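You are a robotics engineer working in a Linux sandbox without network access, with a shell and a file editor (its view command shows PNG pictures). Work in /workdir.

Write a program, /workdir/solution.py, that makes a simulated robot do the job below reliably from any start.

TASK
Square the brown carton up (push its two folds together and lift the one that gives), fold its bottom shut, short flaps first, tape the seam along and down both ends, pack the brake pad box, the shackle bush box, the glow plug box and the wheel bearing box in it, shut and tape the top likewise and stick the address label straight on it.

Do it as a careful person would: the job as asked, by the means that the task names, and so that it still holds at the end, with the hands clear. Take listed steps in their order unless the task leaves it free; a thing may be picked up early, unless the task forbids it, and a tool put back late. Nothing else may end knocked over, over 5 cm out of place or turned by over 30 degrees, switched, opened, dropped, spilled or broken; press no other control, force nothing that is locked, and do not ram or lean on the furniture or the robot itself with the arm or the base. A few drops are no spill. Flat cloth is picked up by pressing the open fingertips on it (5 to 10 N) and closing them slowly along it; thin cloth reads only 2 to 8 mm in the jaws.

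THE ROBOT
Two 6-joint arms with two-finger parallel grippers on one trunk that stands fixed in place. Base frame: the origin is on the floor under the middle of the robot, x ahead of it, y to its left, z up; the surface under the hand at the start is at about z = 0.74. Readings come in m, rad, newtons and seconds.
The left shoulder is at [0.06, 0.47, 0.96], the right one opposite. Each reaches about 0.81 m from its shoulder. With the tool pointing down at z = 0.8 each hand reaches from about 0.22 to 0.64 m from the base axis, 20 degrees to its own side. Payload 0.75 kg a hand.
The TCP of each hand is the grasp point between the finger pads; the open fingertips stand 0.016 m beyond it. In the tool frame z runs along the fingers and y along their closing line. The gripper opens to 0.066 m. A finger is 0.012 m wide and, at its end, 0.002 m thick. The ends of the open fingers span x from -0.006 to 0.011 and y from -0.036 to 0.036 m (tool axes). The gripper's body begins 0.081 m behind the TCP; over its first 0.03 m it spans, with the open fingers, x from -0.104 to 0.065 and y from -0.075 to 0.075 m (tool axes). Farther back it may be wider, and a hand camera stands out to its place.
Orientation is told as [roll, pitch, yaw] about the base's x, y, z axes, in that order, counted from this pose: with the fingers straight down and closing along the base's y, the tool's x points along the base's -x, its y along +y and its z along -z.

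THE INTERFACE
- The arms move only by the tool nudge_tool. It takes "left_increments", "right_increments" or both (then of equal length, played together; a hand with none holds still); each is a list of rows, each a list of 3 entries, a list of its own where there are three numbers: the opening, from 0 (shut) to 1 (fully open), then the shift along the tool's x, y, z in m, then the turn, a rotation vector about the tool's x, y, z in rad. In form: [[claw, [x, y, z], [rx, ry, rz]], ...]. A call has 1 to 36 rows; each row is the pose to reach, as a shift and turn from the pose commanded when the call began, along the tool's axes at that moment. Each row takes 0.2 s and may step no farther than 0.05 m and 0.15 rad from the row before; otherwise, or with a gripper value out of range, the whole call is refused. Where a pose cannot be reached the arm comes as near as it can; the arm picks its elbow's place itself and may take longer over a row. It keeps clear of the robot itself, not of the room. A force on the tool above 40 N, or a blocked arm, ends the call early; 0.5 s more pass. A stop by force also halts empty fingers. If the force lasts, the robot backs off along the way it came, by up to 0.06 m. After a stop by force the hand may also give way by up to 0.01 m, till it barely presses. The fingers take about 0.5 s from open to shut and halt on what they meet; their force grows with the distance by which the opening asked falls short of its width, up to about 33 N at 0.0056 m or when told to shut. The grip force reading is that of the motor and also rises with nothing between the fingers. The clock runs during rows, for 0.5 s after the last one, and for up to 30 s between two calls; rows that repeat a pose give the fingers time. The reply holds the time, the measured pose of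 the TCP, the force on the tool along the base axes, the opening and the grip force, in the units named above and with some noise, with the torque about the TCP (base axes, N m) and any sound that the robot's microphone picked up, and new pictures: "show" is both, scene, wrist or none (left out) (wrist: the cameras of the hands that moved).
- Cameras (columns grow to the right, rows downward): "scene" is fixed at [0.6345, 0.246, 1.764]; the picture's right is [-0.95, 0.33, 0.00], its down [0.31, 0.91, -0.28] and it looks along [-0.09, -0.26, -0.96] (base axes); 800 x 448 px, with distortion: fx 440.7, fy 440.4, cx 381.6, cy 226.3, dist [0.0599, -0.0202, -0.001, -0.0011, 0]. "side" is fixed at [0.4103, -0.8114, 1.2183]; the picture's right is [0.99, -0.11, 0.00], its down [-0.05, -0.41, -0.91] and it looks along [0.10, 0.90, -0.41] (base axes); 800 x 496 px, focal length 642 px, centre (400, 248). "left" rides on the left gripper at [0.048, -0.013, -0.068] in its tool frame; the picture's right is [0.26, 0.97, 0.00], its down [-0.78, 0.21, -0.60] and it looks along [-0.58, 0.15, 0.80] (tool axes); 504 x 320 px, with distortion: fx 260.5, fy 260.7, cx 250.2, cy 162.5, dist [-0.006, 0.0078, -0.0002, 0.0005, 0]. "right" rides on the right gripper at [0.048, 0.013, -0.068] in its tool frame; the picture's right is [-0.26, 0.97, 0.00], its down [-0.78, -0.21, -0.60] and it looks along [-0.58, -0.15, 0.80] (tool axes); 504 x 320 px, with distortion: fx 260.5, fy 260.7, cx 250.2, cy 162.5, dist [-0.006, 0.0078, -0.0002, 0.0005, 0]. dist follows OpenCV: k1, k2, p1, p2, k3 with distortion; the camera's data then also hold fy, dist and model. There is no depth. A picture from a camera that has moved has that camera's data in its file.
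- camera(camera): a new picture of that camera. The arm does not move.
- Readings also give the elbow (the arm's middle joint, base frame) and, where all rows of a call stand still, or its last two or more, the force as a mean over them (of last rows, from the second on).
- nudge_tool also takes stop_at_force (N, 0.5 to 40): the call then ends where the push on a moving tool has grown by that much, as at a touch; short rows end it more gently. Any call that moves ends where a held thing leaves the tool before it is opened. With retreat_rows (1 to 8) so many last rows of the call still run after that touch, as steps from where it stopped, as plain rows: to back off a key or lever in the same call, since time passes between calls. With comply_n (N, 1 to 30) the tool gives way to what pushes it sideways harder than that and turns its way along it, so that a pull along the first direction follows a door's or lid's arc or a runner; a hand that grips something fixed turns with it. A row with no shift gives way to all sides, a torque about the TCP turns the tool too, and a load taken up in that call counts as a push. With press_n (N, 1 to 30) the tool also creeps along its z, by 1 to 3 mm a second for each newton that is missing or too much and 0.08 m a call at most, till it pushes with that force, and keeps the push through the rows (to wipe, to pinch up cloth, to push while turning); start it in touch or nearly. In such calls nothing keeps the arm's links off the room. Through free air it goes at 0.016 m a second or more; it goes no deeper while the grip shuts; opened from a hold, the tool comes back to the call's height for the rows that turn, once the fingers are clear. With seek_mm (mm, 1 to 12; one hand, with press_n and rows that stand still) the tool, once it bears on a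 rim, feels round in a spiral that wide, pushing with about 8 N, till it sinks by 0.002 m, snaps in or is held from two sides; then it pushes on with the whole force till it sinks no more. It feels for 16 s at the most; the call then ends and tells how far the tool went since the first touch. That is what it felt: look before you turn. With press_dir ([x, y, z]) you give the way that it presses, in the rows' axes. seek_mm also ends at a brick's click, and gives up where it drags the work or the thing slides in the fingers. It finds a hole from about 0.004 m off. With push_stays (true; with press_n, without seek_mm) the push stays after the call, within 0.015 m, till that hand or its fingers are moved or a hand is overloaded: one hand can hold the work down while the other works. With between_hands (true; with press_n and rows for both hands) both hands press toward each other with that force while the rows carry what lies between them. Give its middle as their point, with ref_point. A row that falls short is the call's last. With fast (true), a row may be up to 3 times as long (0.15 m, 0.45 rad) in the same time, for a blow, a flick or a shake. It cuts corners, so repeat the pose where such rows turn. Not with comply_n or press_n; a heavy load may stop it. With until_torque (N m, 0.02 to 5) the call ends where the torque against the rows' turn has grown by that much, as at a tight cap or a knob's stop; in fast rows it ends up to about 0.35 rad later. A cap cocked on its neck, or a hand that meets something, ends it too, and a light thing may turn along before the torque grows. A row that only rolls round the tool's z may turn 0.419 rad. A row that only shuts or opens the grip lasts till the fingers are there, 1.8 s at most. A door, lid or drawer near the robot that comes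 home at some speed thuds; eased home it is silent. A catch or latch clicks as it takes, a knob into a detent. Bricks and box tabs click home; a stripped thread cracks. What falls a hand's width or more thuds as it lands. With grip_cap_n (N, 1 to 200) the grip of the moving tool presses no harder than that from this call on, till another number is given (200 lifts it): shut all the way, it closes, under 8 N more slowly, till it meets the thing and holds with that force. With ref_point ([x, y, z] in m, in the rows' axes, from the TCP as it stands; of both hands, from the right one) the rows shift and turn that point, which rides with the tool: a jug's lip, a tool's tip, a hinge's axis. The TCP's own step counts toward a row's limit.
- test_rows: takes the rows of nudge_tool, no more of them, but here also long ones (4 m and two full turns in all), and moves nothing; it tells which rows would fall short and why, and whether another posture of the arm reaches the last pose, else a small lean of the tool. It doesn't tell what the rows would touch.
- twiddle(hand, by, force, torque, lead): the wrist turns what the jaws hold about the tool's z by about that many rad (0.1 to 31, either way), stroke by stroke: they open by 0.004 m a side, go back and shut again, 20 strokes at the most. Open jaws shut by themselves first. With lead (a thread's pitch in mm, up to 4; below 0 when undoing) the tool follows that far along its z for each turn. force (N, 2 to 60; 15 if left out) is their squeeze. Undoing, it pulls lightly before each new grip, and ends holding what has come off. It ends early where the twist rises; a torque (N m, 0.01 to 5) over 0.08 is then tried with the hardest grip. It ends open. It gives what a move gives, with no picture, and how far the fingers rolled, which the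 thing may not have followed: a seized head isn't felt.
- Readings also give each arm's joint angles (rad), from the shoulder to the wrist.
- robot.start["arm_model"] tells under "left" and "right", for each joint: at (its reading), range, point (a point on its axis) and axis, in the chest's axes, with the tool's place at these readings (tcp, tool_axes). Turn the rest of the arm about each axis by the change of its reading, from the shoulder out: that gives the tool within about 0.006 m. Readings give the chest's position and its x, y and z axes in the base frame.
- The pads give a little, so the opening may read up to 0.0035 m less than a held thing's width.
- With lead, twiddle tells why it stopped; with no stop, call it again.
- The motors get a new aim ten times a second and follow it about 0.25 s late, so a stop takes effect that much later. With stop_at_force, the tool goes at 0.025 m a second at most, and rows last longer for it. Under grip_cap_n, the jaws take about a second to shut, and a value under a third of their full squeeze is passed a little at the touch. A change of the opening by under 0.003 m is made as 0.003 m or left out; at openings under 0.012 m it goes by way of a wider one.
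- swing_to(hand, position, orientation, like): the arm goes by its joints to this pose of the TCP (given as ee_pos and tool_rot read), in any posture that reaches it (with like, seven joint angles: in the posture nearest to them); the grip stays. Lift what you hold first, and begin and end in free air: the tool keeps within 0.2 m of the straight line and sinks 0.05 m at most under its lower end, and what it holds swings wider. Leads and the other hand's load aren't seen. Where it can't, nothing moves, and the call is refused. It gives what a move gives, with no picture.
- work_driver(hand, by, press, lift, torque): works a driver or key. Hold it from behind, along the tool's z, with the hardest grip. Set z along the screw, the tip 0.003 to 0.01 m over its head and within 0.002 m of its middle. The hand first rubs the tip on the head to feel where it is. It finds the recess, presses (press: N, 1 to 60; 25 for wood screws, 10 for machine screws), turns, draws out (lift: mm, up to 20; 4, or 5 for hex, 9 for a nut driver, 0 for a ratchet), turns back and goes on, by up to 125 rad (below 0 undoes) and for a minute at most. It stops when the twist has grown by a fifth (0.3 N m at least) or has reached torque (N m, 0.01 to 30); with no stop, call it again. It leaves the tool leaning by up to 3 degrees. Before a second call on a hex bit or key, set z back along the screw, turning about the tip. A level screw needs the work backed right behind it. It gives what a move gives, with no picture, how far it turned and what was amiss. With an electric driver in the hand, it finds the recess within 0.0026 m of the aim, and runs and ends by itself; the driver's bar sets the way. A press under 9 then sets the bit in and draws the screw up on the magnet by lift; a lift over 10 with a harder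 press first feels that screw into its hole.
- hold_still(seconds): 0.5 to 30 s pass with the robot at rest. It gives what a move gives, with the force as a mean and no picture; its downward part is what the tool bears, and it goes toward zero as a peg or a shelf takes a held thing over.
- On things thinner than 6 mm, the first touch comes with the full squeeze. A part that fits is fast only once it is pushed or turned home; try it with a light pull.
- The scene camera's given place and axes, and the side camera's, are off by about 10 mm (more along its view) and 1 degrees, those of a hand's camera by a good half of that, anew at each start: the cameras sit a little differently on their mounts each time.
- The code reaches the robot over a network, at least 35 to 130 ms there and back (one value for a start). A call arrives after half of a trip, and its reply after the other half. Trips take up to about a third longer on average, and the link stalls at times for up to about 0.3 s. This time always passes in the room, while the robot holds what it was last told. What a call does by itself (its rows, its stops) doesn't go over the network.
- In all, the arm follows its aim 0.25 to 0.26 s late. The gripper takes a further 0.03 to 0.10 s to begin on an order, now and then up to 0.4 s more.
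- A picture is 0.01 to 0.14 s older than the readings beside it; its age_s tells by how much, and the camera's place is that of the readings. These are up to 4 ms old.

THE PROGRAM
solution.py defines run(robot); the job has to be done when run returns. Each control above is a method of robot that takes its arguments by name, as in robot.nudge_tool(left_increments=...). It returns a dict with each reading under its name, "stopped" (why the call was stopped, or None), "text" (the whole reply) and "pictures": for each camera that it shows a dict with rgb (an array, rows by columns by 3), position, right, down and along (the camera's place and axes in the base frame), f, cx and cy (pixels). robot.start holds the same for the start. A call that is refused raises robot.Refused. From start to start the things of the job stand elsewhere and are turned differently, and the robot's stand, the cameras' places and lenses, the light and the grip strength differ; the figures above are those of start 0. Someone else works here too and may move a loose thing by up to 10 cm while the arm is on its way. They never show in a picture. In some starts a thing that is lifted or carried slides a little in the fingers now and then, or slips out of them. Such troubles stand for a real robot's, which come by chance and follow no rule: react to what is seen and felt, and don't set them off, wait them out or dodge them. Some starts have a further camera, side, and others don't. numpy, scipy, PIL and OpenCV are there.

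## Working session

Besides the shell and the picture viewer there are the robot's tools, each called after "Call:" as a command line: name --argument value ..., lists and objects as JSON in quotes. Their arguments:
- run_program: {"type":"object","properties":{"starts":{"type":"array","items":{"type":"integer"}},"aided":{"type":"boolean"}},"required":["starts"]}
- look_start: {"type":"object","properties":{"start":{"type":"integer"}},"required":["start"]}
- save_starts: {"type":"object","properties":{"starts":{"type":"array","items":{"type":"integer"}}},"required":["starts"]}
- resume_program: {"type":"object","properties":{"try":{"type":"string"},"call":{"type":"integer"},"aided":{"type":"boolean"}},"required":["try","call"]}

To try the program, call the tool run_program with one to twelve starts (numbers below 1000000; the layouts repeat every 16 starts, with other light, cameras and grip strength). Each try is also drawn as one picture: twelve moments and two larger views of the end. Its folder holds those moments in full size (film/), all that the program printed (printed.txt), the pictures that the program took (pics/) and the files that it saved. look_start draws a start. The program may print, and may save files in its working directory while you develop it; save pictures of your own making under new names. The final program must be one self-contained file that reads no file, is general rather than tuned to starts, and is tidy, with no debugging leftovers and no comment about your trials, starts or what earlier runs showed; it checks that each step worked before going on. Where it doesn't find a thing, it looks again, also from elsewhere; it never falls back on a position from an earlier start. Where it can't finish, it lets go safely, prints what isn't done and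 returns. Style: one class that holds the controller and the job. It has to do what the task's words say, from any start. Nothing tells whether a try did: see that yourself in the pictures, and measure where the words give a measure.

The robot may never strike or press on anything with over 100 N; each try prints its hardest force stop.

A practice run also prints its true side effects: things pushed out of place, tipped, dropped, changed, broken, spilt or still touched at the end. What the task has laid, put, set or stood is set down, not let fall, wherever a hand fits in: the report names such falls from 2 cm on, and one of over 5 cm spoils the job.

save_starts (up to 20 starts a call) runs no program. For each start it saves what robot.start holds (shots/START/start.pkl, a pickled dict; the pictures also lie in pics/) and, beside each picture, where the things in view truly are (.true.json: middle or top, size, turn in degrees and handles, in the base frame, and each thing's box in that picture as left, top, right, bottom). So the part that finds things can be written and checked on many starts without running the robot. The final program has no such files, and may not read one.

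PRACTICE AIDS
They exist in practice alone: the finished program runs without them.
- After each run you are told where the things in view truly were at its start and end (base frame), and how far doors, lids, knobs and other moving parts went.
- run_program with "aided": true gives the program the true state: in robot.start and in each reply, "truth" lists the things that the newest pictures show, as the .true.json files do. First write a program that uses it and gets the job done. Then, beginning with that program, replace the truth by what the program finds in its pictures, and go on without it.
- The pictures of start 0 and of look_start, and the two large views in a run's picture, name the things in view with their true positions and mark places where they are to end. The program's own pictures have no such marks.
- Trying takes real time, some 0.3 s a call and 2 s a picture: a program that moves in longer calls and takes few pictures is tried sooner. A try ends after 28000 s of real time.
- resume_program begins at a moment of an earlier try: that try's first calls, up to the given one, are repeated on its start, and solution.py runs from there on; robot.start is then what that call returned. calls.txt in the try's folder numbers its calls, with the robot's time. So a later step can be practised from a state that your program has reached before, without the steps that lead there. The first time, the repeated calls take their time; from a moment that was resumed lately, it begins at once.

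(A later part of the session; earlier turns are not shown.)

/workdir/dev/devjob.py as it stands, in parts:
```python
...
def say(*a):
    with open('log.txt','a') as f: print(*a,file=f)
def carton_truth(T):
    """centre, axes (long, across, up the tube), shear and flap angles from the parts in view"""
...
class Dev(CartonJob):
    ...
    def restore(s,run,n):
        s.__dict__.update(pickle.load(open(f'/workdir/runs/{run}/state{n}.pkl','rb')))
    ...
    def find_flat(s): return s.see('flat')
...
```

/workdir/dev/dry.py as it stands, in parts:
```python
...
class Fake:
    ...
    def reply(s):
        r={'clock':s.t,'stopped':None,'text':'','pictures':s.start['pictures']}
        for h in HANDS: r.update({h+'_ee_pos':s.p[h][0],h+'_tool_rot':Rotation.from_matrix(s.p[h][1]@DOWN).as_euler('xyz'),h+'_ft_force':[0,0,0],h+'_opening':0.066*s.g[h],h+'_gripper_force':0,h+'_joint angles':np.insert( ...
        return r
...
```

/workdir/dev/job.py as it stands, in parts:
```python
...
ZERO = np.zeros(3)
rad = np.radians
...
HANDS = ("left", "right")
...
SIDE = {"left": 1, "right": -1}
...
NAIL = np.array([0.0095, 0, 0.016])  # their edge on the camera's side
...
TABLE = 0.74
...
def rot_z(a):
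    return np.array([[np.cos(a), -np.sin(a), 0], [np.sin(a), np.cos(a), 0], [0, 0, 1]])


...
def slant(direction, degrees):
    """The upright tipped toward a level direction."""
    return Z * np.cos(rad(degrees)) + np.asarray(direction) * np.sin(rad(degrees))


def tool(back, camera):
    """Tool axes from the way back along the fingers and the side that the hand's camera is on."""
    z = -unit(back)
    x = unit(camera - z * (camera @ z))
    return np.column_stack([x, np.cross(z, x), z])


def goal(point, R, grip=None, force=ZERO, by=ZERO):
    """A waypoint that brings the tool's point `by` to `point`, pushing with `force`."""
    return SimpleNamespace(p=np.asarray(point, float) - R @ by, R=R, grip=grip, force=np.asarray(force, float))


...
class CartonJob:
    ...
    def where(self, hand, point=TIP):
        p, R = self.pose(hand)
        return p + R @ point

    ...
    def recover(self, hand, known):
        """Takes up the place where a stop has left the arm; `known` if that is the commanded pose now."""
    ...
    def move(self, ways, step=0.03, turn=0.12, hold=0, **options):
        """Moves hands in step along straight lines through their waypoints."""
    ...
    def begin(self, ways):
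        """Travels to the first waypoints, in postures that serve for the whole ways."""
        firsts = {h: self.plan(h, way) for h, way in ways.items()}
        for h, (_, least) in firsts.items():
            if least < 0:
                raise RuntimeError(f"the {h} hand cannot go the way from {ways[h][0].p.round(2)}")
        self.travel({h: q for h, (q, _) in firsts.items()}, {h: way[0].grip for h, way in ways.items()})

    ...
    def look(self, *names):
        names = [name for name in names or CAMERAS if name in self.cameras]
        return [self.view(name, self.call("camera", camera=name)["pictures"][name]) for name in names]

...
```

```bash
cd /workdir; cat dev/devjob.py dev/sol_all.py dev/build.sh dev/lg.sh dev/sum.py dev/sub.py dev/ortho.py dev/lay.py dev/mont.py dev/crop.py
```

```text
import sys,os,pickle,glob,traceback; sys.path.insert(0,'/workdir/dev')
from job import *
import job
NS=SimpleNamespace
np.set_printoptions(linewidth=200,suppress=True,precision=3)
def say(*a):
    with open('log.txt','a') as f: print(*a,file=f)
def carton_truth(T):
    """centre, axes (long, across, up the tube), shear and flap angles from the parts in view"""
    T={n.replace('brown carton ','').replace('brown carton','front wall'):t for n,t in T.items() if n.startswith('brown carton') and 'centre' in t}
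    th=[t['now'] if n!='back wall' else 180-t['now'] for n,t in T.items() if n in('left wall','right wall','back wall')]; th=th[0] if th else 88.
    e=np.array([np.cos(rad(th)),np.sin(rad(th)),0]); n=np.array([-e[1],e[0],0])
    W={'front':(-0.0765*e,-Y),'back':(0.0765*e,Y),'left':(-0.1115*X,n),'right':(0.1115*X,-n)}; A=[];B=[];fl={}
    for k,t in T.items():
        w=k.split(); c,o=W[w[0]]
        if w[1]!='wall':
            s=1 if w[1]=='top' else -1; a=rad(t['now']); c=c+s*Z*((0.0505 if w[0] in('front','back') else 0.047)+0.0375*np.cos(a))-o*0.0375*np.sin(a); fl[w[0],w[1]]=t['now']
        A.append(c); B.append(t['centre'])
    if len(A)<3: return None
    A=np.array(A); B=np.array(B); U,S,V=np.linalg.svd((B-B.mean(0)).T@(A-A.mean(0))); R=U@np.diag([1,1,-np.linalg.det(U@V)])@V
    c=B.mean(0)-R@A.mean(0)
    return NS(centre=c,R=R,shear=th,flaps={k:(R@W[k[0]][1],a) for k,a in fl.items()},res=np.abs(A@R.T+c-B).max(),n=len(A))
class Dev(CartonJob):
    def __init__(s,robot):
        s.calls=0; s.truth={}; s.known={t['name']:t for t in robot.start.get('truth',[])}; s.quiet=False; s.shots=0
        if 'pictures' not in robot.start or len(robot.start['pictures'])<3: robot.start=dict(robot.start,pictures={c:None for c in CAMERAS})
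        super().__init__(robot)
    def call(s,name,**k):
        r=super().call(name,**k); s.calls+=1
        if name=='camera' and 'truth' in r: s.truth.update({t['name']:t for t in r['truth']}); s.known.update(s.truth)
        if name!='camera': s.truth={}
        n=[l for l in r['text'].split('\n') if not l.startswith(('left_','right_','chest','clock','left joints','right joints','stops so'))]
        s.notes=n if name!='camera' else []
        if r.get('stopped') or 'out of reach' in r['text']: say('!!',s.calls,r.get('stopped'),*n)
        return r
    def play(s,commands,hold,**k):
        super().play(commands,hold,**k)
        if s.quiet: return
        o=f'{s.calls} t{s.reply["clock"]:.0f} {traceback.extract_stack()[[i for i,f in enumerate(traceback.extract_stack()) if f.name not in("play","move","go","grip","travel","begin","do")][-1]].name}'
        for h in commands:
            p,R=s.pose(h); o+=f' {h[0]}:{np.round(p,3).tolist()} e{np.round((p-s.aim[h].p)*1000).astype(int).tolist()} F{np.round(s.reply[h+"_ft_force"]).astype(int).tolist()} o{s.opening(h):.3f}'
        say(o.replace(', ',','),*[x[:90] for x in s.notes])
    def pic(s,*cams):
        V=s.look(*(cams or('side' if 'side' in s.cameras else 'scene',)))
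        for v in V: cv2.imwrite(f'p{s.calls:03d}_{v.name}.jpg',v.rgb[:,:,::-1])
        s.angles(); return V
    def angles(s):
        c=carton_truth(s.truth)
        if c: say('     carton',c.centre,'long',c.R[:,0].round(2),'up',c.R[:,2].round(2),'shear',c.shear,' '.join(f'{k[0][0]}{k[1][0]}={a:.0f}' for k,(o,a) in sorted(c.flaps.items(),key=lambda x:x[0][::-1])),'res %.3f'%c.res)
        return c
    def record(s,kind,views,**k):
        pickle.dump(dict(kind=kind,views=views,truth=dict(s.truth),known=dict(s.known),errors=s.errors,**k),open(f'rec{s.calls:03d}_{kind}.pkl','wb'))
    def calibrate(s):
        s.quiet=True; V=super().calibrate(); s.quiet=False; s.record('survey',V); say('calibrated',*[np.degrees(s.errors[h][:6]).round(1) for h in HANDS]); return V
    def save(s):
        pickle.dump({k:v for k,v in s.__dict__.items() if k not in('robot','reply')},open(f'state{s.calls}.pkl','wb')); say('SAVED',s.calls)
    def restore(s,run,n):
        s.__dict__.update(pickle.load(open(f'/workdir/runs/{run}/state{n}.pkl','rb')))
    def peek(s):
        s.record('peek',s.pic(*s.peekcams),where=traceback.extract_stack()[-2].name); s.show_boxes()
        if s.load['right']: s.gun_true()
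        t=s.truth.get('address label')
        if t and s.showlabel: say('      label',t['centre'],t['yaw'],t['tilt'],t['foot_top_z'])
    def see_held_gun(s):
        s.look('side','scene'); hp,G=s.gun_true()
        d=np.arctan2(G[2,0],G[0,0]); gx=np.array([np.cos(d),0,np.sin(d)]); G=np.column_stack([gx,-Y,np.cross(gx,-Y)]); hp[1]=0
        s.gun=NS(axes=G,roller=hp+G@[0.235,-0.033,0]); s.load['right']=NS(weight=4,point=s.gun.roller,middle=hp+G@[0.093,0.018,0])
    def see(s,kind):
        V=s.look(); c=s.angles(); s.record(kind,V)
        for v in V:
            if v.name in s.showcams: cv2.imwrite(f'p{s.calls:03d}_{v.name}.jpg',v.rgb[:,:,::-1])
        if kind=='flat':
            t=s.known['brown carton']; a=rad(t['yaw']+90); return NS(centre=at_height(t['centre'],TABLE)-0.075*rot_z(a)@Y,yaw=a)
        e=c.R[:,0]; a=np.arctan2(e[1],e[0])
        if kind=='tube':
            u=rot_z(wrap(a-np.pi/2))@Y; return NS(centre=at_height(c.centre-0.0765*np.cos(rad(c.shear))*u,TABLE),yaw=wrap(a-np.pi/2),shear=c.shear)
        return NS(centre=at_height(c.centre,TABLE),yaw=wrap(a),shear=c.shear)
    showlabel=False; showcams=('scene',); peekcams=()
    def gun_true(s):
        t=s.truth.get('red tape gun')
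        if not t: return
        c=np.array(t['centre']); hp=np.array(t['handles'][0]); d=unit(c-hp); p,R=s.pose('right'); best=None
        for a in np.arange(-60,60,0.25):
            gy=-unit(R[:,1]-d*(R[:,1]@d)); gz=spin(d*rad(a))@np.cross(d,gy); e=abs(np.degrees(np.arccos(gz[2]))-t['tilt'])+0.15*abs(a)
            if best is None or e<best[0]: best=(e,gz)
        gz=best[1]; gx=spin(-gz*np.arctan2(0.018,0.093))@d; gy=np.cross(gz,gx); ro=hp+0.235*gx-0.033*gy; g=R.T@gx
        say('     roller',ro,'gz',gz.round(2),'lean %.0f'%np.degrees(np.arctan2(np.hypot(*gx[:2])*np.sign(gx[0]),-gx[2])),'in tool',R.T@(ro-p),'d %.1f'%np.degrees(np.arctan2(g[2],g[0])),'gx.y %.3f'%g[1],'hp',R.T@(hp-p)); return R.T@(hp-p),R.T@np.column_stack([gx,gy,gz])
    def things(s):
        return {n:block(t['centre']+s.dx*X,rot_z(rad(t['yaw'])),t['size']) for n,t in s.known.items() if n in BOXES or n in('label feeder','address label','leaflet','red tape gun')}
    def show_boxes(s):
        if any(n in BOXES for n in s.truth): say('     ',*[f"{n[:5]} {t['centre']} {t['yaw']:.0f} t{t['tilt']}" for n,t in s.truth.items() if n in BOXES])
    def aim_camera(s,h,target,back,dist,camera):
        R=tool(back,camera); w=goal(target,R,1,by=np.array([0.048,-0.013*SIDE[h],-0.068])+dist*np.array([-0.58,0.15*SIDE[h],0.80]))
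        s.begin({h:[w]}); s.grip(h,1,hold=1); s.pic(h)
    def moved(s,name,place,packed):
        if packed: s.boxes.pop(name); s.packed=s.packed+(name,)
    packed=()
    def find_flat(s): return s.see('flat')
    def find_tube(s,place): return s.see('tube')
    def find_carton(s,state,place,yaw):
        s.carton=s.see(state); return s.carton
    def find_boxes(s):
        s.record('boxes',s.look()); s.show_boxes(); s.boxes={n:b for n,b in s.things().items() if n in BOXES and n not in s.packed}; return s.boxes
    def find_gun(s):
        s.record('gun',s.look('right','scene','side')); return s.see_gun()
    def find_held_gun(s):
        s.record('held',s.look('right','scene','side')); r=s.gun_true(); hp,G=r or (np.array([-0.014,0,-0.030]),rot_y(-rad(52)))
        d=np.arctan2(G[2,0],G[0,0]); gx=np.array([np.cos(d),0,np.sin(d)]); G=np.column_stack([gx,-Y,np.cross(gx,-Y)]); hp[1]=0
        s.gun=NS(axes=G,roller=hp+G@[0.235,-0.033,0]); s.load['right']=NS(weight=4,point=s.gun.roller,middle=hp+G@[0.093,0.018,0])
    def see_label(s):
        t=s.known['address label']; return NS(centre=np.array(t['centre'])+s.dx*X,yaw=rad(t['yaw']+90))
    def find_label(s):
        s.record('label',s.look()); return s.see_label()
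    def survey(s):
        s.calibrate(); s.label=s.see_label(); s.gun_rest=s.see_gun(); s.edge=s.gun_rest.centre[0]-0.107
        s.boxes={n:b for n,b in s.things().items() if n in BOXES}; s.choose_spot(); say('spot',s.spot)
    def all(s,first=0,last=99):
        if first==0: s.survey(); s.save()
        for i,(n,f) in list(enumerate(s.steps()))[first:last]:
            say('==',i,n); f(); s.save()
        s.see('upright')
    dx=0.002
    def see_gun(s):
        t=s.known['red tape gun']; return NS(centre=np.array(t['handles'][0]),yaw=rad(t['yaw']))
import sys; sys.path.insert(0,'/workdir/dev')
from devjob import *
def run(robot):
    j=Dev(robot); j.showcams=()
    try: j.all()
    except Exception as e: say('FAILED',repr(e),[f.name for f in traceback.extract_tb(e.__traceback__)][2:]); j.pic('scene')
#!/bin/bash
cat /workdir/src/[0-9]*.py > /workdir/dev/job.py
#!/bin/bash
# lg.sh try from to : compact log between call numbers
awk -v a=$2 -v b=$3 '/^[0-9]+ t/{n=$1} /^!! /{n=$2} n>=a && n<=b' /workdir/runs/$1/log.txt | grep -v "${V:-brake \[\|glow  \[\|shack \[\|wheel \[\|FAILED\|SAVED}" | sed 's/ o0.000//g; s/ t[0-9]* / /; s/ res [0-9.]*//; s/; the commanded pose.*//; s/\([^0-9]\)0\./\1./g' | tr -s ' ' | cut -c1-${W:-170}
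import sys,glob,re
D=sorted(glob.glob('/workdir/runs/*')); last=D[-1].split('/')[-1][:3] if len(sys.argv)<2 else sys.argv[1]
for d in D:
    if d.split('/')[-1][:3]!=last: continue
    print('-----',d[-12:]); L=open(d+'/log.txt').read().split('\n'); prev=''
    for i,l in enumerate(L):
        if l.startswith('     carton'):
            if L[i-1].startswith(('==','FAILED')) or i>=len(L)-2: print(re.sub(r' +',' ',l)[:140])
        elif l.startswith(('==','FAILED','spot')): print(l[:260])
        elif l.startswith('!!') and 'held thing left' not in l: print(l[:150])
def sub(f,a,b):
    f=f if '/' in f or f=='solution.py' else __import__('glob').glob(f'/workdir/src/{f}*')[0]
    s=open(f).read(); assert s.count(a)==1,(a,s.count(a)); open(f,'w').write(s.replace(a,b))
def between(f,a,b,new):
    f=f if '/' in f else __import__('glob').glob(f'/workdir/src/{f}*')[0]
    s=open(f).read(); i=s.index(a); j=s.index(b,i+1) if b else len(s); open(f,'w').write(s[:i]+new+s[j:])
import sys; sys.path.insert(0,'/workdir/dev')
from devjob import *
def proj(v,P):
    p,R=v.pose; L=(np.asarray(P,float).reshape(-1,3)-p)@R; L[L[:,2]<0.02]=[99,99,1]
    return cv2.projectPoints(L,np.zeros(3),np.zeros(3),v.K,v.dist)[0][:,0]
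def ortho(v,z,x0,x1,y0,y1,res=0.001,gam=0.6,step=0.05):
    xs=np.arange(x1,x0,-res); ys=np.arange(y1,y0,-res); G=np.stack(np.meshgrid(xs,ys,[z],indexing='ij'),-1).reshape(-1,3)
    uv=proj(v,G).reshape(len(xs),len(ys),2).astype(np.float32); im=cv2.remap(v.rgb[:,:,::-1],uv[...,0],uv[...,1],cv2.INTER_CUBIC)
    im=(255*(im/255.)**gam).astype(np.uint8)
    for x in np.arange(np.ceil(x0/step)*step,x1,step): r=min(len(xs)-1,int((x1-x)/res)); im[r,::6]=(0,255,255); cv2.putText(im,f'{x:.2f}',(0,r),0,0.4,(0,255,255))
    for y in np.arange(np.ceil(y0/step)*step,y1,step): c=min(len(ys)-1,int((y1-y)/res)); im[::6,c]=(0,255,255); cv2.putText(im,f'{y:.2f}',(c,10),0,0.4,(0,255,255))
    return im
if __name__=='__main__':
    V=pickle.load(open('/workdir/runs/100_start12/rec452_closed.pkl','rb'))['views']
    cv2.imwrite('/workdir/v/m.png',np.vstack([ortho(v,0.83,0,0.3,-0.7,0.7,0.001,0.45) for v in V]))
import json,glob,numpy as np
def truth(s):
    T={}
    for f in glob.glob(f'/workdir/shots/{s}/pics/*.true.json'):
        d=json.load(open(f))
        for t in (d if isinstance(d,list) else d.get('things',d)): T[t['name']]=t
    return T
def flat(T):
    if 'brown carton' in T:
        t=T['brown carton']; a=np.radians(t['yaw']); u=-np.array([np.cos(a),np.sin(a),0]); return np.array(t['centre'])+0.11*u,u
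    l=np.array(T['brown carton left wall']['centre']); r=np.array(T['brown carton back wall']['centre']); u=(l-r)*[1,1,0]; u/=np.linalg.norm(u); return l+0.075*u,u
if __name__=='__main__':
    import cv2
    ims=[]
    for s in range(16):
        T=truth(s); LF,u=flat(T); v=np.cross(u,[0,0,1]); im=np.full((240,400,3),255,np.uint8)
        px=lambda p:(int((0.5-p[1])*330),int((0.85-p[0])*330))
        def rect(c,a,b,col): cv2.polylines(im,[np.array([px(c+i*a+j*b) for i,j in((1,1),(1,-1),(-1,-1),(-1,1))])],1,col,1,16)
        for y in np.arange(-0.6,0.5,0.1): cv2.line(im,px([0,y]),px([1,y]),(200,200,200) if abs(y)>.01 else (120,120,120))
        for x in np.arange(0.2,0.9,0.1): cv2.line(im,px([x,-1]),px([x,1]),(200,200,200) if abs(x-0.4)>.01 else (120,120,120))
        rect(LF-0.185*u,0.185*u,0.125*v,(0,80,160))
        for n,t in T.items():
            if 'size' in t and 'centre' in t and not n.startswith('brown'):
                a=np.radians(t['yaw']); e=np.array([np.cos(a),np.sin(a),0]); rect(np.array(t['centre']),e*t['size'][0]/2,np.cross(e,[0,0,1])*t['size'][1]/2,(0,0,255) if 'gun' in n else (0,140,0) if 'box' in n else (0,0,0))
        cv2.putText(im,str(s),(3,15),0,0.5,(0,0,0)); ims.append(im)
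    cv2.imwrite('/workdir/v/m.png',np.vstack([np.hstack(ims[i*4:i*4+4]) for i in range(4)]))
import sys,cv2,numpy as np,os
out,cols,sc=sys.argv[1],int(sys.argv[2]),float(sys.argv[3]); ims=[]
W=int(sc) if sc>10 else None
for f in sys.argv[4:]:
    im=cv2.imread(f); k=W/im.shape[1] if W else sc
    im=cv2.resize(im,None,fx=k,fy=k,interpolation=cv2.INTER_AREA if k<1 else cv2.INTER_CUBIC)
    cv2.putText(im,os.path.basename(f)[:-4],(3,14),0,0.5,(0,255,255),1); ims.append(im)
h=max(i.shape[0] for i in ims); w=max(i.shape[1] for i in ims); rows=-(-len(ims)//cols)
M=np.zeros((rows*h,min(cols,len(ims))*w,3),np.uint8)
for k,i in enumerate(ims): M[k//cols*h:k//cols*h+i.shape[0],k%cols*w:k%cols*w+i.shape[1]]=i
cv2.imwrite(out,M)
import sys,cv2,numpy as np
# crop.py size file:x:y:halfwidth ...
S=int(sys.argv[1]); ims=[]
for a in sys.argv[2:]:
    f,x,y,r=a.split(':'); x,y,r=int(x),int(y),int(r); im=cv2.imread(__import__("glob").glob(f)[0])
    c=cv2.getRectSubPix(im,(2*r,2*r),(x,y)); c=cv2.resize(c,(S,S),interpolation=cv2.INTER_CUBIC); ims.append((255*(c/255.)**0.7).astype(np.uint8))
n=max(1,1600//S); ims+= [ims[0]*0]*(-len(ims)%n if len(ims)>n else 0)
cv2.imwrite('/workdir/v/m.png',np.vstack([np.hstack(ims[i:i+n]) for i in range(0,len(ims),n)]))
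```

```bash
cd /workdir; bash dev/lg.sh 118_start11 38 90; echo; bash dev/lg.sh 117_start11 38 200 | head -70; ls runs/118_start9 | head -100 | tr '\n' ' '
```

```text
44 open_flat l:[.46,-.067,.875] e[2,-2,3] F[1,-1,1] r:[.278,-.442,.876] e[0,0,-1] F[4,0,-1]
45 open_flat l:[.457,-.065,.767] e[0,1,-5] F[-2,2,2] r:[.276,-.442,.777] e[-2,0,0] F[1,1,2]
46 seat l:[.457,-.066,.756] e[0,-1,5] F[2,0,10] r:[.275,-.442,.757] e[-3,0,0] F[-1,0,17]
47 seat l:[.453,-.068,.758] e[-3,-2,2] F[3,7,0] r:[.285,-.425,.758] e[-1,-3,0] F[-6,-9,1]
48 open_flat l:[.451,-.074,.756] e[0,1,-3] F[-1,13,2] r:[.283,-.431,.764] e[-1,1,-1] F[1,-4,-5]
49 open_flat l:[.343,-.065,.758] e[-5,-1,-3] F[5,-2,-5] r:[.351,-.456,.764] e[1,2,0] F[-4,-6,1]
50 open_flat l:[.342,-.066,.758] e[-6,-2,0] F[-1,5,4] r:[.352,-.457,.761] e[1,1,0] F[-3,0,2]
51 open_flat l:[.344,-.061,.757] e[-4,-3,-1] F[4,-10,-3] r:[.352,-.464,.761] e[2,0,-1] F[2,0,1]
52 seat l:[.346,-.06,.757] e[-3,-3,4] F[-4,6,12] r:[.352,-.464,.757] e[2,0,1] F[-1,1,14]
53 seat l:[.342,-.061,.757] e[-3,-1,1] F[-1,10,3] r:[.353,-.453,.758] e[0,-1,0] F[-4,-10,2]
 carton [ .365 -.258 .746] long [-.04 -1. -.01] up [ 1. -.04 .01] shear 2.0 fb=0 lb=0 rb=-0 lt=0 rt=-0
55 open_flat l:[.342,-.061,.757] e[0,0,0] F[6,0,1] r:[.354,-.45,.789] e[1,-2,0] F[0,-12,-3]
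 carton [ .366 -.257 .762] long [-.04 -1. .07] up [ 1. -.03 .01] shear 2.0 fb=0 lb=0 rb=-0 lt=0 rt=-0
57 open_flat l:[.342,-.061,.757] e[0,1,0] F[6,2,1] r:[.356,-.45,.79] e[3,-1,1] F[3,-13,-2]
 carton [ .366 -.256 .762] long [-.03 -1. .08] up [ 1. -.03 .01] shear 2.0 fb=0 lb=0 rb=-0 lt=0 rt=-0
59 open_flat l:[.342,-.059,.757] e[-1,3,0] F[3,2,3] r:[.359,-.436,.851] e[4,-17,1] F[2,-16,1]
 carton [ .368 -.248 .793] long [-.02 -.97 .24] up [ 1. -.02 .01] shear 2.0 fb=0 lb=0 rb=-0 lt=0 rt=-0
61 open_flat l:[.338,-.061,.758] e[-4,1,0] F[1,0,-2] r:[.351,-.462,.758] e[-1,0,-1] F[2,1,3]
 carton [ .363 -.258 .746] long [-.03 -1. -.01] up [ 1. -.03 . ] shear 2.0 fb=0 lb=0 rb=-0 lt=0 rt=-0
 carton [ .363 -.258 .746] long [-.03 -1. -.01] up [ 1. -.03 . ] shear 2.0 fb=0 lb=0 rb=-0 lt=0 rt=-0

calls.txt film film.png log.txt p054_side.jpg p056_side.jpg p058_side.jpg p060_side.jpg p062_side.jpg p064_side.jpg p067_side.jpg p069_side.jpg p080_side.jpg p093_side.jpg p106_side.jpg p116_side.jpg p141_side.jpg p167_side.jpg p169_side.jpg p171_side.jpg p173_side.jpg p175_side.jpg p183_side.jpg p185_side.jpg p187_side.jpg p189_side.jpg p191_side.jpg p193_side.jpg p195_side.jpg p216_side.jpg p219_side.jpg p225_side.jpg p237_side.jpg p261_side.jpg p266_side.jpg p278_side.jpg p283_side.jpg p294_side.jpg p300_side.jpg p312_side.jpg p317_side.jpg p329_side.jpg p334_side.jpg p346_side.jpg p351_side.jpg p362_side.jpg p366_scene.jpg pics printed.txt rec038_survey.pkl rec042_flat.pkl rec054_peek.pkl rec056_peek.pkl rec058_peek.pkl rec060_peek.pkl rec062_peek.pkl rec064_peek.pkl rec067_peek.pkl rec069_peek.pkl rec076_tube.pkl rec080_peek.pkl rec088_upturned.pkl rec093_peek.pkl rec100_upturned.pkl rec106_peek.pkl rec116_peek.pkl rec123_upturned.pkl rec136_upturned.pkl rec141_peek.pkl rec148_upturned.pkl rec153_gun.pkl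 rec163_held.pkl rec167_peek.pkl rec169_peek.pkl rec171_peek.pkl rec173_peek.pkl rec175_peek.pkl rec183_peek.pkl rec185_peek.pkl rec187_peek.pkl rec189_peek.pkl rec191_peek.pkl rec193_peek.pkl rec195_peek.pkl rec209_upturned.pkl rec216_peek.pkl rec219_peek.pkl rec225_peek.pkl rec232_upright.pkl rec237_peek.pkl rec244_upright.pkl rec253_upright.pkl rec257_boxes.pkl rec261_peek.pkl rec266_peek.pkl rec274_boxes.pkl rec278_peek.pkl rec283_peek.pkl rec290_boxes.pkl rec294_peek.pkl 
```

View /workdir/start0/pics/000_scene.png

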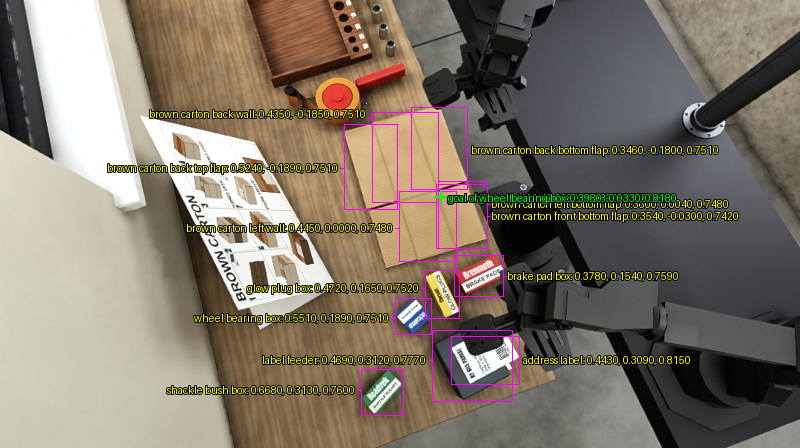

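```bash
cd /workdir; cat runs/117_start11/log.txt | cut -c1-200 | head -60; ls runs/117_start11; for r in 115_start0 115_start4 118_start9 114_start1; do echo $r; bash dev/lg.sh $r 44 60 | grep -v "^ *$" | head -24; done
```

```text
     carton [ 0.364 -0.265  0.747] long [-0.06 -1.   -0.01] up [ 1.   -0.06  0.  ] shear 2.0 bb=0 fb=0 lb=-0 rb=-0 lt=0 res 0.003
8 14 -4 touch 3.7 0.5 seat 3.9 1.0 Fr -7 shear 2.0 tilt 0.09
8 20 -4 touch 4.8 0.4 seat 5.0 0.7 Fr -10 shear 2.0 tilt 0.08
8 20 -15 touch 5.0 0.5 seat 5.1 0.9 Fr -8 shear 2.0 tilt 0.08
8 20 8 touch 4.8 1.9 seat 5.1 9.7 Fr -5 shear 2.0 tilt 0.06
8 27 -15 touch 6.3 0.6 seat 6.4 0.8 Fr -9 shear 2.0 tilt 0.08
11 14 -4 touch 3.6 0.5 seat 4.0 0.6 Fr -9 shear 2.0 tilt 0.08
11 20 -4 touch 4.9 0.2 seat 5.4 0.4 Fr -13 shear 2.0 tilt 0.08
11 20 -15 touch 5.0 0.3 seat 5.1 0.6 Fr -13 shear 2.0 tilt 0.09
11 20 8 touch 5.1 2.0 seat 5.2 9.3 Fr -9 shear 2.0 tilt 0.06
11 27 -15 touch 6.2 0.3 seat 6.4 0.7 Fr -10 shear 2.0 tilt 0.08
14 14 -4 touch 3.6 0.3 seat 3.8 0.7 Fr -12 shear 15.6 tilt -0.01
calls.txt
film
film.png
log.txt
pics
printed.txt
rec044_flat.pkl
solution.py
115_start0
44 open_flat l:[.434,.099,.872] e[-1,0,-2] F[0,0,3] r:[.428,-.316,.875] e[0,-1,-1] F[1,1,3]
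45 open_flat l:[.435,.102,.771] e[-1,2,-4] F[-1,0,1] r:[.427,-.314,.776] e[-1,1,-1] F[0,0,2]
46 open_flat l:[.433,.102,.755] e[-2,3,1] F[-6,6,15] r:[.425,-.315,.756] e[-3,0,-1] F[-3,-2,12]
47 open_flat l:[.433,.102,.756] e[0,-1,1] F[5,2,2] r:[.427,-.291,.757] e[1,0,0] F[-5,-10,1]
48 open_flat l:[.431,.102,.756] e[-1,1,0] F[3,10,-1] r:[.428,-.289,.784] e[1,-1,0] F[0,-12,-3]
 carton [ .438 -.097 .76 ] long [-.04 -1. .06] up [ 1. -.04 .01] shear 2.0 fb=0 lb=0 rb=-0 lt=0 rt=-0
50 open_flat l:[.431,.102,.756] e[-1,1,0] F[4,12,-2] r:[.428,-.289,.784] e[1,-1,0] F[1,-18,-2]
 carton [ .438 -.097 .76 ] long [-.04 -1. .07] up [ 1. -.04 .01] shear 2.0 fb=0 lb=0 rb=-0 lt=0 rt=-0
52 open_flat l:[.431,.102,.756] e[-1,1,0] F[0,19,-1] r:[.428,-.286,.786] e[0,1,1] F[0,-19,-1]
 carton [ .437 -.096 .761] long [-.04 -1. -.01] up [ 1. -.04 .01] shear 13.3 fb=0 lb=0 rb=-0 lt=0 rt=-0
54 open_flat l:[.431,.103,.756] e[-1,1,0] F[0,20,-2] r:[.428,-.286,.786] e[0,1,2] F[-2,-22,1]
 carton [ .437 -.096 .761] long [-.04 -1. -.01] up [ 1. -.04 . ] shear 13.4 fb=0 lb=0 rb=-0 lt=0 rt=-0
56 open_flat l:[.431,.103,.756] e[-2,1,0] F[4,18,-2] r:[.428,-.286,.787] e[0,1,2] F[1,-24,0]
 carton [ .437 -.095 .761] long [-.04 -1. -.01] up [ 1. -.04 . ] shear 13.5 fb=0 lb=0 rb=-0 lt=0 rt=-0
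58 open_flat l:[.431,.103,.756] e[-2,1,0] F[0,26,-2] r:[.428,-.286,.787] e[1,2,3] F[1,-25,1]
 carton [ .438 -.095 .762] long [-.04 -1. -.01] up [ 1. -.04 .01] shear 13.8 fb=0 lb=0 rb=-0 lt=0 rt=-0
!! 60 stopped in row 2 (right hand): the arm was blocked (hand on something outside)
 carton [ .438 -.096 .761] long [-.03 -1. .05] up [ 1. -.03 .01] shear 5.4 fb=0 lb=0 rb=-0 lt=0 rt=-0
115_start4
44 open_flat l:[.382,-.052,.874] e[-1,-1,0] F[-4,8,0] r:[.425,-.464,.876] e[-1,-1,-1] F[1,0,3]
45 open_flat l:[.382,-.051,.773] e[-2,0,-1] F[1,-2,2] r:[.423,-.464,.778] e[-3,-2,1] F[1,0,2]
46 open_flat l:[.38,-.049,.755] e[-4,1,0] F[-9,16,14] r:[.422,-.465,.756] e[-4,-3,-1] F[-1,0,11]
47 open_flat l:[.373,-.051,.754] e[-6,-3,0] F[0,4,1] r:[.417,-.442,.756] e[-2,0,0] F[5,-4,-4]
48 open_flat l:[.372,-.051,.755] e[-1,0,0] F[6,0,0] r:[.414,-.44,.782] e[-2,-2,-2] F[2,-11,-2]
 carton [ .409 -.243 .759] long [ .12 -.99 .06] up [ .99 .12 -.01] shear 2.0 bb=0 lb=0 rb=-0 lt=0 rt=-0
50 open_flat l:[.372,-.05,.755] e[-2,1,0] F[-2,18,-4] r:[.415,-.438,.784] e[-1,0,0] F[2,-16,-3]
 carton [ .409 -.242 .76 ] long [ .12 -.99 .06] up [ .99 .12 -.01] shear 2.0 bb=0 lb=0 rb=-0 lt=0 rt=-0
52 open_flat l:[.371,-.051,.754] e[-2,1,0] F[8,6,0] r:[.416,-.436,.786] e[0,2,1] F[4,-18,0]
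 carton [ .409 -.24 .761] long [ .13 -.99 -.01] up [ .99 .13 -. ] shear 13.3 bb=0 lb=0 rb=-0 lt=0 rt=-0
54 open_flat l:[.371,-.051,.755] e[-3,1,0] F[1,14,-1] r:[.416,-.436,.786] e[0,2,2] F[4,-21,-1]
 carton [ .409 -.241 .761] long [ .13 -.99 -.01] up [ .99 .13 -. ] shear 13.4 bb=0 lb=0 rb=-0 lt=0 rt=-0
56 open_flat l:[.37,-.051,.756] e[-3,0,2] F[2,14,-1] r:[.417,-.436,.786] e[1,2,2] F[6,-23,0]
 carton [ .409 -.24 .762] long [ .14 -.99 -.02] up [ .99 .14 -. ] shear 13.8 bb=0 lb=0 rb=-0 lt=0 rt=-0
58 open_flat l:[.37,-.051,.756] e[-4,0,1] F[-2,24,-1] r:[.417,-.436,.786] e[1,2,2] F[5,-26,1]
 carton [ .409 -.24 .762] long [ .14 -.99 -.02] up [ .99 .14 -. ] shear 13.8 bb=0 lb=0 rb=-0 lt=0 rt=-0
60 open_flat l:[.37,-.051,.756] e[-4,0,1] F[3,19,-2] r:[.417,-.436,.786] e[1,2,2] F[4,-26,1]
 carton [ .409 -.24 .762] long [ .14 -.99 -.01] up [ .99 .14 -. ] shear 14.0 bb=0 lb=0 rb=-0 lt=0 rt=-0
118_start9
44 open_flat l:[.396,.016,.874] e[-1,1,-1] F[-5,8,1] r:[.383,-.398,.876] e[1,0,0] F[1,-2,3]
45 open_flat l:[.394,.014,.775] e[-2,-1,0] F[2,0,2] r:[.382,-.398,.776] e[0,0,0] F[2,1,2]
46 seat l:[.394,.015,.758] e[-3,0,3] F[-7,10,14] r:[.38,-.398,.758] e[-2,0,2] F[-3,-1,18]
47 seat l:[.392,.014,.758] e[-2,0,0] F[6,0,1] r:[.381,-.377,.759] e[0,-1,0] F[-1,-9,2]
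48 open_flat l:[.395,.006,.761] e[-1,2,-2] F[-6,17,1] r:[.38,-.385,.762] e[-3,2,-2] F[4,-5,-4]
49 open_flat l:[.383,-.023,.758] e[-1,0,-3] F[8,-3,-4] r:[.382,-.416,.764] e[-2,1,-1] F[4,-5,-3]
50 open_flat l:[.382,-.024,.758] e[-2,0,0] F[-3,7,4] r:[.383,-.417,.76] e[-1,0,-2] F[1,-2,2]
51 open_flat l:[.383,-.018,.758] e[-1,0,0] F[5,-8,-4] r:[.382,-.423,.759] e[-2,1,-3] F[2,0,-1]
52 seat l:[.383,-.017,.757] e[-1,0,4] F[-7,11,16] r:[.382,-.424,.758] e[-2,0,2] F[-2,1,13]
53 seat l:[.381,-.016,.757] e[-2,1,0] F[5,-4,1] r:[.377,-.41,.758] e[-5,1,-1] F[-2,-5,-2]
 carton [ .386 -.217 .747] long [-.02 -1. -.01] up [ 1. -.02 -.01] shear 2.0 bb=0 lb=0 rb=-0 lt=0 rt=-0
55 open_flat l:[.38,-.016,.758] e[-1,1,0] F[4,5,0] r:[.376,-.407,.79] e[0,-1,0] F[-1,-12,-3]
 carton [ .386 -.215 .763] long [-.02 -1. .08] up [ 1. -.02 -. ] shear 2.0 bb=0 lb=0 rb=-0 lt=0 rt=-0
57 open_flat l:[.378,-.016,.758] e[-2,1,0] F[4,9,0] r:[.379,-.404,.792] e[2,2,2] F[3,-13,-1]
 carton [ .386 -.213 .763] long [-.01 -1. -.01] up [ 1. -.01 -.01] shear 15.0 bb=-0 lb=-0 rb=-0 lt=-0 rt=-0
59 open_flat l:[.379,-.015,.758] e[-2,2,0] F[3,1,0] r:[.376,-.376,.848] e[-1,-1,-1] F[0,-6,-3]
 carton [ .385 -.199 .792] long [-.02 -1. -.01] up [ 1. -.02 . ] shear 39.3 bb=-0 fb=0 lb=-0 rb=-0 lt=-0 rt=-0
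114_start1
```

```bash
cd /workdir; cat runs/117_start11/solution.py; cat runs/117_start11/calls.txt | head -12; cat dev/dry2.py
```

```text
import sys; sys.path.insert(0,'/workdir/dev')
from devjob import *
def run(robot):
    j=Dev(robot); j.restore('116_start11',60 if 0 else 38); j.showcams=(); j.quiet=True; self=j
    j.reply=robot.start; 
    for h in HANDS: j.recover(h,False)
    for h in HANDS: j.aim[h].grip=0; j.command[h].grip=0
    flat=j.find_flat(); v,u,_=rot_z(flat.yaw).T
    def nail(hand, point, lean, force=ZERO):
        return goal(point, tool(slant(SIDE[hand] * u, lean), -SIDE[hand]*u), 0, force, NAIL)
    def go(ll,rl,gap,zl,zr,f,dl,dr=0,hold=1):
        j.move({'left':[nail('left',flat.centre+(0.186+gap)*u+zl*Z,ll,-f*u-dl*Z)],'right':[nail('right',flat.centre-(0.186+gap)*u+zr*Z,rl,f*u-dr*Z)]},step=0.01,hold=hold)
    go(20,-4,0.011,0.02,0.02,0,0); 
    for f in (8,11,14,18,22):
        for ll,rl,zr in ((14,-4,0),(20,-4,0),(20,-15,0),(20,8,0.008),(27,-15,0)):
            try:
                go(ll,rl,0.008,0.01,0.01,0,0); go(ll,rl,0.008,0.003,0,0,3,3); tl,tr=[j.where(h,NAIL)[2]-TABLE for h in HANDS]
                go(ll,rl,0,tl,tr+zr,6,3); z=[j.where(h,NAIL)[2]-TABLE for h in HANDS]; go(ll,rl,0,tl,0.035,min(f,11),3); go(ll,rl,0,tl,0.035,f,3,hold=2)
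                j.look('scene','side'); c=carton_truth(j.truth); say(f,ll,rl,'touch %.1f %.1f seat %.1f %.1f'%(tl*1e3,tr*1e3,z[0]*1e3,z[1]*1e3),'Fr %.0f'%(j.reply['right_ft_force']@u),'shear',c.shear,'tilt %.2f'%c.R[2,0])
                if c.shear>4: return
                go(ll,rl,0,tl,0.004,5,3)
            except RuntimeError as e: say(f,ll,rl,str(e)[:80])
1 0.8 s swing_to
2 1.7 s swing_to
3 8.4 s nudge_tool
4 8.5 s camera
5 8.7 s camera
6 11.4 s nudge_tool
7 11.5 s camera
8 11.6 s camera
9 16.9 s nudge_tool
10 17.1 s camera
11 17.2 s camera
12 19.9 s nudge_tool
import sys,time; sys.path.insert(0,'/workdir/dev')
import devjob
from devjob import *
from lay import truth,flat
src=open('/workdir/dev/dry.py').read(); exec(src[src.index('class Fake'):src.index('f=Fake()')])
ROLL=[(0.53,-0.385),(0.51,-0.515),(0.48,-0.43),(0.50,-0.375),(0.50,-0.53),(0.495,-0.44),(0.445,-0.44),(0.54,-0.385),(0.51,-0.445),(0.485,-0.49),(0.505,-0.445),(0.445,-0.52),(0.496,-0.377),(0.51,-0.44),(0.515,-0.46),(0.46,-0.48)]
devjob.say=lambda *a:None
class Fk(Fake):
    def put(s,h,p,R,tag):
        q=nearest_posture(h,p,R,s.q[h]); s.p[h]=(p,R); j=s.j
        fn=[f.name for f in traceback.extract_stack() if f.filename.endswith('/job.py') and f.name not in('play','move','go','grip','do','call','swing','<lambda>','<genexpr>')]
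        key='.'.join(fn[1:][-2:] if fn[-1] not in('travel','begin') else fn[-3:])+':'+h[0]
        if q is None: s.bad[key+' REACH']=p.round(2); return
        if ease(q)<0.02 or (tag!='swing' and np.abs(q-s.q[h]).max()>0.6): s.bad[key+' LIMIT']=q.round(2)
        s.q[h]=q
        if hasattr(j,'spot'):
            P=p+hand_points(0.066*s.g[h])@R.T; B=dict(j.boxes); S=j.surroundings(); B.update(feeder=S[-2],plat=S[-1]); B.pop(j.cur,None)
            if 'gun' not in key and 'tape' not in key: B.update({f'gun{i}':S[-8+i] for i in range(6)})
            if 'label' in key: B.pop('feeder')
            for n,b in B.items():
                c=clearance(P,[b]); k=key+' '+(n[:3] if n[:3]=='gun' else n[:6])
                if c<0.006: s.bad[k]=min(s.bad.get(k,9),round(c*1000))
class D(Dev):
    cur=None
    def peek(s):pass
    def pushing_place(s,f):
        t=time.time(); r=super().pushing_place(f); s.log.append(f'[{(r.centre-f.centre)[:2]} yaw {np.degrees(f.yaw):.0f}>{np.degrees(r.yaw):.0f} {r.push:.0f}N {time.time()-t:.0f}s]'); return r
    def pose(s,h): return (s.aim[h].p,s.aim[h].R) if hasattr(s,'aim') else super().pose(h)
    def save(s):pass
    def look(s,*a):return []
    def see(s,k):pass
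    def record(s,*a,**k):pass
    def calibrate(s): s.park()
    def gun_true(s): return None
    def find_flat(s):
        LF,u=flat(s.known); return NS(centre=at_height(LF-0.185*u,TABLE),yaw=np.arctan2(-u[0],u[1]))
    def find_tube(s,place): return NS(centre=place,yaw=0.)
    def find_carton(s,state,place,yaw):
        s.carton=NS(centre=place,yaw=wrap(yaw)); return s.carton
    def find_boxes(s): return s.boxes
    def move_box(s,n):
        s.cur=n; t=time.time(); r=super().move_box(n); s.cur=None; return r
    def pick(s,g,h): s.h=g.hand; super().pick(g,h)
    def moved(s,n,place,packed):
        s.boxes[n]=place; super().moved(n,place,packed)
for L in map(int,sys.argv[1:] or range(16)):
    f=Fk(); f.bad={}; j=f.j=D(f); j.known=truth(L); j.log=[]; j.quiet=True
    j.known['red tape gun']=dict(handles=[[ROLL[L][0]-0.125,ROLL[L][1]-0.03,0.769]],yaw=2,centre=ZERO,size=ZERO)
    try: j.all()
    except RuntimeError as e: print('  FAIL',e,[f.name for f in traceback.extract_tb(e.__traceback__)][2:5])
    print(L,'spot',j.spot[:2],'t%.0f'%f.t,*j.log,{k:v for k,v in f.bad.items() if not('plat' in k and v>=0)},flush=True)
```

```bash
cd /workdir; cat > solution.py <<'EOF'
import sys; sys.path.insert(0,'/workdir/dev')
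from devjob import *
def run(robot):
    j=Dev(robot); j.restore('118_start9',38); j.showcams=(); j.quiet=True; self=j
    j.reply=robot.start
    for h in HANDS: j.recover(h,False)
    flat=j.find_flat(); v,u,_=rot_z(flat.yaw).T
    def nail(hand, point, lean, force=ZERO):
        return goal(point, tool(slant(SIDE[hand] * u, lean), -SIDE[hand]*u), 0, force, NAIL)
    def W(ll,rl,gap,zl,zr,f,dl,dr=0):
        return {'left':[nail('left',flat.centre+(0.186+gap)*u+zl*Z,ll,-f*u-dl*Z)],'right':[nail('right',flat.centre-(0.186+gap-0.0007*max(0,zr-0.01)/0.01)*u+zr*Z,rl,f*u-dr*Z)]}
    def go(*a,hold=1): j.move(W(*a),step=0.01,hold=hold)
    j.begin(W(14,-4,0.011,0.1,0.1,0,0))
    for ll,rl,zr in ((14,-4,0),(10,-4,0),(6,-4,0),(18,-4,0),(14,4,0),(14,14,0.0088),(10,14,0.0088),(18,14,0.0088),(14,14,0.007),(14,14,0.0105),(14,-4,0)):
        try:
            go(ll,rl,0.008,0.012,0.012,0,0); go(ll,rl,0.008,0.003,0,0,3,3); tl,tr=[j.where(h,NAIL)[2]-TABLE for h in HANDS]
            h=tr+(zr-0.0095*np.sin(rad(max(rl,0))) if zr else 0)
            go(ll,rl,0.004,tl,h,0,3); go(ll,rl,0,tl,h,6,3); z=[j.where(h,NAIL)[2]-TABLE for h in HANDS]; go(ll,rl,0,tl,0.035,7,3); o=[]
            for f in (7,9.5,12,14.5,17,20,23):
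                go(ll,rl,0,tl,0.035,f,3,hold=2)
                j.look('scene'); c=carton_truth(j.truth)
                if c.shear>4: break
            say(ll,rl,zr,'touch %.1f %.1f seat %.1f %.1f'%(tl*1e3,tr*1e3,z[0]*1e3,z[1]*1e3),'f',f,'F %.0f %.0f'%tuple(j.reply[h+'_ft_force']@u for h in HANDS),'shear',c.shear,'tilt %.2f'%c.R[2,0])
            go(ll,rl,0,tl,0.004,5,3); go(ll,rl,0.008,tl,0.004,0,0); j.look('scene'); say('   rest',carton_truth(j.truth).shear)
        except RuntimeError as e: say(ll,rl,str(e)[:80])
EOF
```

```text
(no output)
```

Call:
resume_program --try "118_start9" --call 38 --aided true

```text
start 9: the program ran to its end; ended at 216 s after 178 calls; force stops 1, the hardest at 42 N; side effects: carton back is still touched; picture: runs/119_start9/film.png
truly, at the start (base frame, m): brown carton middle [0.392, -0.118, 0.742], turned -92.0 degrees; brake pad box middle [0.341, 0.061, 0.759], turned 0.0 degrees; brown carton inside top [0.348, -0.117, 0.818], turned -92.0 degrees; shackle bush box middle [0.467, 0.051, 0.76], turned 166.0 degrees; glow plug box middle [0.479, 0.233, 0.752], turned 91.0 degrees; wheel bearing box middle [0.565, 0.058, 0.751], turned -85.0 degrees; address label middle [0.334, 0.188, 0.815], turned -89.0 degrees; label feeder middle [0.36, 0.188, 0.777], turned -89.0 degrees; brown carton left bottom flap middle [0.308, -0.081, 0.748], turned to 0.0 degrees (shut 90.0, open 0.0); brown carton front bottom flap middle [0.304, -0.116, 0.742], turned to 0.0 degrees (shut 90.0, open 0.0); brown carton left wall middle [0.393, -0.083, 0.748], turned to 2.0 degrees (shut 90.0, open 0.0); brown carton back bottom flap middle [0.299, -0.266, 0.751], turned to 0.0 degrees (shut 90.0, open 0.0); brown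 carton back wall middle [0.388, -0.268, 0.751], turned to 178.0 degrees (shut 90.0, open 0.0); brown carton left top flap middle [0.478, -0.086, 0.748], turned to 0.0 degrees (shut 90.0, open 0.0); brown carton front top flap middle [0.481, -0.121, 0.742], turned to 0.0 degrees (shut 90.0, open 0.0); brown carton back top flap middle [0.477, -0.271, 0.751], turned to 0.0 degrees (shut 90.0, open 0.0)
truly, at the end (base frame, m): brown carton middle [0.323, -0.25, 0.746], turned -67.0 degrees; brake pad box middle [0.341, 0.063, 0.759], turned 1.0 degrees; brown carton inside top [0.283, -0.271, 0.822], turned -67.0 degrees; shackle bush box middle [0.467, 0.051, 0.76], turned 166.0 degrees; glow plug box middle [0.479, 0.233, 0.752], turned 91.0 degrees; wheel bearing box middle [0.565, 0.058, 0.751], turned -85.0 degrees; address label middle [0.334, 0.188, 0.815], turned -89.0 degrees; brown carton back wall middle [0.383, -0.388, 0.749], turned to 178.0 degrees (shut 90.0, open 0.0); brown carton back bottom flap middle [0.301, -0.423, 0.749], turned to 0.1 degrees (shut 90.0, open 0.0); brown carton back top flap middle [0.464, -0.353, 0.749], turned to 0.0 degrees (shut 90.0, open 0.0); red tape gun middle [0.473, -0.515, 0.769], turned -2.0 degrees; brown carton front bottom flap middle [0.242, -0.286, 0.746], turned to 0.0 degrees (shut 90.0, open 0.0); brown carton front top flap middle [0.405, -0.215, 0.746], turned to 0.0 degrees (shut 90.0, open 0.0); label feeder middle [0.36, 0.188, 0.777], turned -89.0 degrees; brown carton left wall middle [0.309, -0.218, 0.753], turned to 2.0 degrees (shut 90.0, open 0.0); brown carton left top flap middle [0.387, -0.185, 0.753], turned to 0.0 degrees (shut 90.0, open 0.0)
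truly, parts that move: brown carton left bottom flap turns from 90 (shut) to 0 (open) degrees: 0 at the start, 0 to 0 on the way, 0 at the end; brown carton front bottom flap turns from 90 (shut) to 0 (open) degrees: 0 at the start, 0 to 0 on the way, 0 at the end; brown carton left wall turns from 90 (shut) to 0 (open) degrees: 2 at the start, 2 to 15.9 on the way, 2 at the end; brown carton back bottom flap turns from 90 (shut) to 0 (open) degrees: 0 at the start, 0 to 0.1 on the way, 0.1 at the end; brown carton back wall turns from 90 (shut) to 0 (open) degrees: 178 at the start, 164.1 to 178 on the way, 178 at the end; brown carton left top flap turns from 90 (shut) to 0 (open) degrees: 0 at the start, 0 to 0 on the way, 0 at the end; brown carton front top flap turns from 90 (shut) to 0 (open) degrees: 0 at the start, 0 to 0 on the way, 0 at the end; brown carton back top flap turns from 90 (shut) to 0 (open) degrees: 0 at the start, 0 to 0 on the way, 0 at the end
```

```bash
cd /workdir; cat runs/119*/log.txt | cut -c1-160
```

```text
     carton [ 0.39  -0.192  0.745] long [-0.03 -1.   -0.  ] up [ 1.   -0.03 -0.01] shear 2.0 bb=0 rb=-0 rt=-0 res 0.003
14 -4 0 touch 4.5 1.5 seat 4.3 1.8 f 14.5 F 17 -15 shear 15.9 tilt -0.01
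   rest 2.0
10 -4 0 touch 3.4 1.4 seat 3.5 2.7 f 7 F 14 -8 shear 6.5 tilt 0.05
   rest 2.0
6 -4 0 touch 2.8 1.6 seat 2.7 2.4 f 7 F 8 -9 shear 5.5 tilt 0.05
   rest 2.0
18 -4 0 touch 8.1 1.6 seat 5.2 2.6 f 9.5 F 18 -8 shear 7.1 tilt 0.05
   rest 2.0
14 4 0 touch 4.5 2.6 seat 4.6 4.3 f 7 F 11 -7 shear 5.0 tilt 0.05
   rest 2.0
14 14 0.0088 touch 4.1 4.5 seat 4.6 11.0 f 23 F 5 -1 shear 2.0 tilt -0.01
   rest 2.0
!! 128 stopped in row 3 (right hand): the force on the tool passed its limit at 42 N (the readings are from after the stop); the commanded pose is now the measu
10 14 a move ended early: stopped in row 3 (right hand): the force on the tool passed 
18 14 0.0088 touch 10.1 12.4 seat 22.7 23.8 f 23 F -2 0 shear 2.0 tilt -0.01
   rest 2.0
14 14 0.007 touch 11.2 13.0 seat 22.4 21.0 f 23 F -1 -1 shear 2.0 tilt -0.01
   rest 2.0
14 14 0.0105 touch 6.5 14.0 seat 18.5 28.0 f 23 F -4 -0 shear 2.0 tilt -0.01
   rest 2.0
14 -4 0 touch 6.4 12.0 seat 18.5 17.4 f 23 F 0 0 shear 2.0 tilt -0.01
   rest 2.0
```

```bash
cd /workdir; python3 - <<'EOF'
s=open('solution.py').read()
i=s.index("    for ll,rl,zr in")
s=s[:i]+'''    for f in (8,10,12,14,17):
      for ll,rl in ((14,-4),(14,3),(10,-4),(10,3),(6,-4),(6,3)):
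        try:
            go(ll,rl,0.008,0.012,0.012,0,0); go(ll,rl,0.008,0.003,0,0,3,3); tl,tr=[j.where(h,NAIL)[2]-TABLE for h in HANDS]
            go(ll,rl,0,tl,tr,6,3); z=[j.where(h,NAIL)[2]-TABLE for h in HANDS]; go(ll,rl,0,tl,0.035,7,3)
            go(ll,rl,0,tl,0.035,f,3,hold=2)
            j.look('scene'); c=carton_truth(j.truth)
            say(ll,rl,'touch %.1f %.1f seat %.1f %.1f'%(tl*1e3,tr*1e3,z[0]*1e3,z[1]*1e3),'f',f,'F %.0f %.0f'%tuple(j.reply[h+'_ft_force']@u for h in HANDS),'shear',c.shear,'tilt %.2f'%c.R[2,0])
            if c.shear>4: return
            go(ll,rl,0,tl,0.004,5,3); go(ll,rl,0.008,tl,0.004,0,0)
        except RuntimeError as e: say(ll,rl,str(e)[:80])
'''
open('solution.py','w').write(s)
EOF
```

```text
(no output)
```

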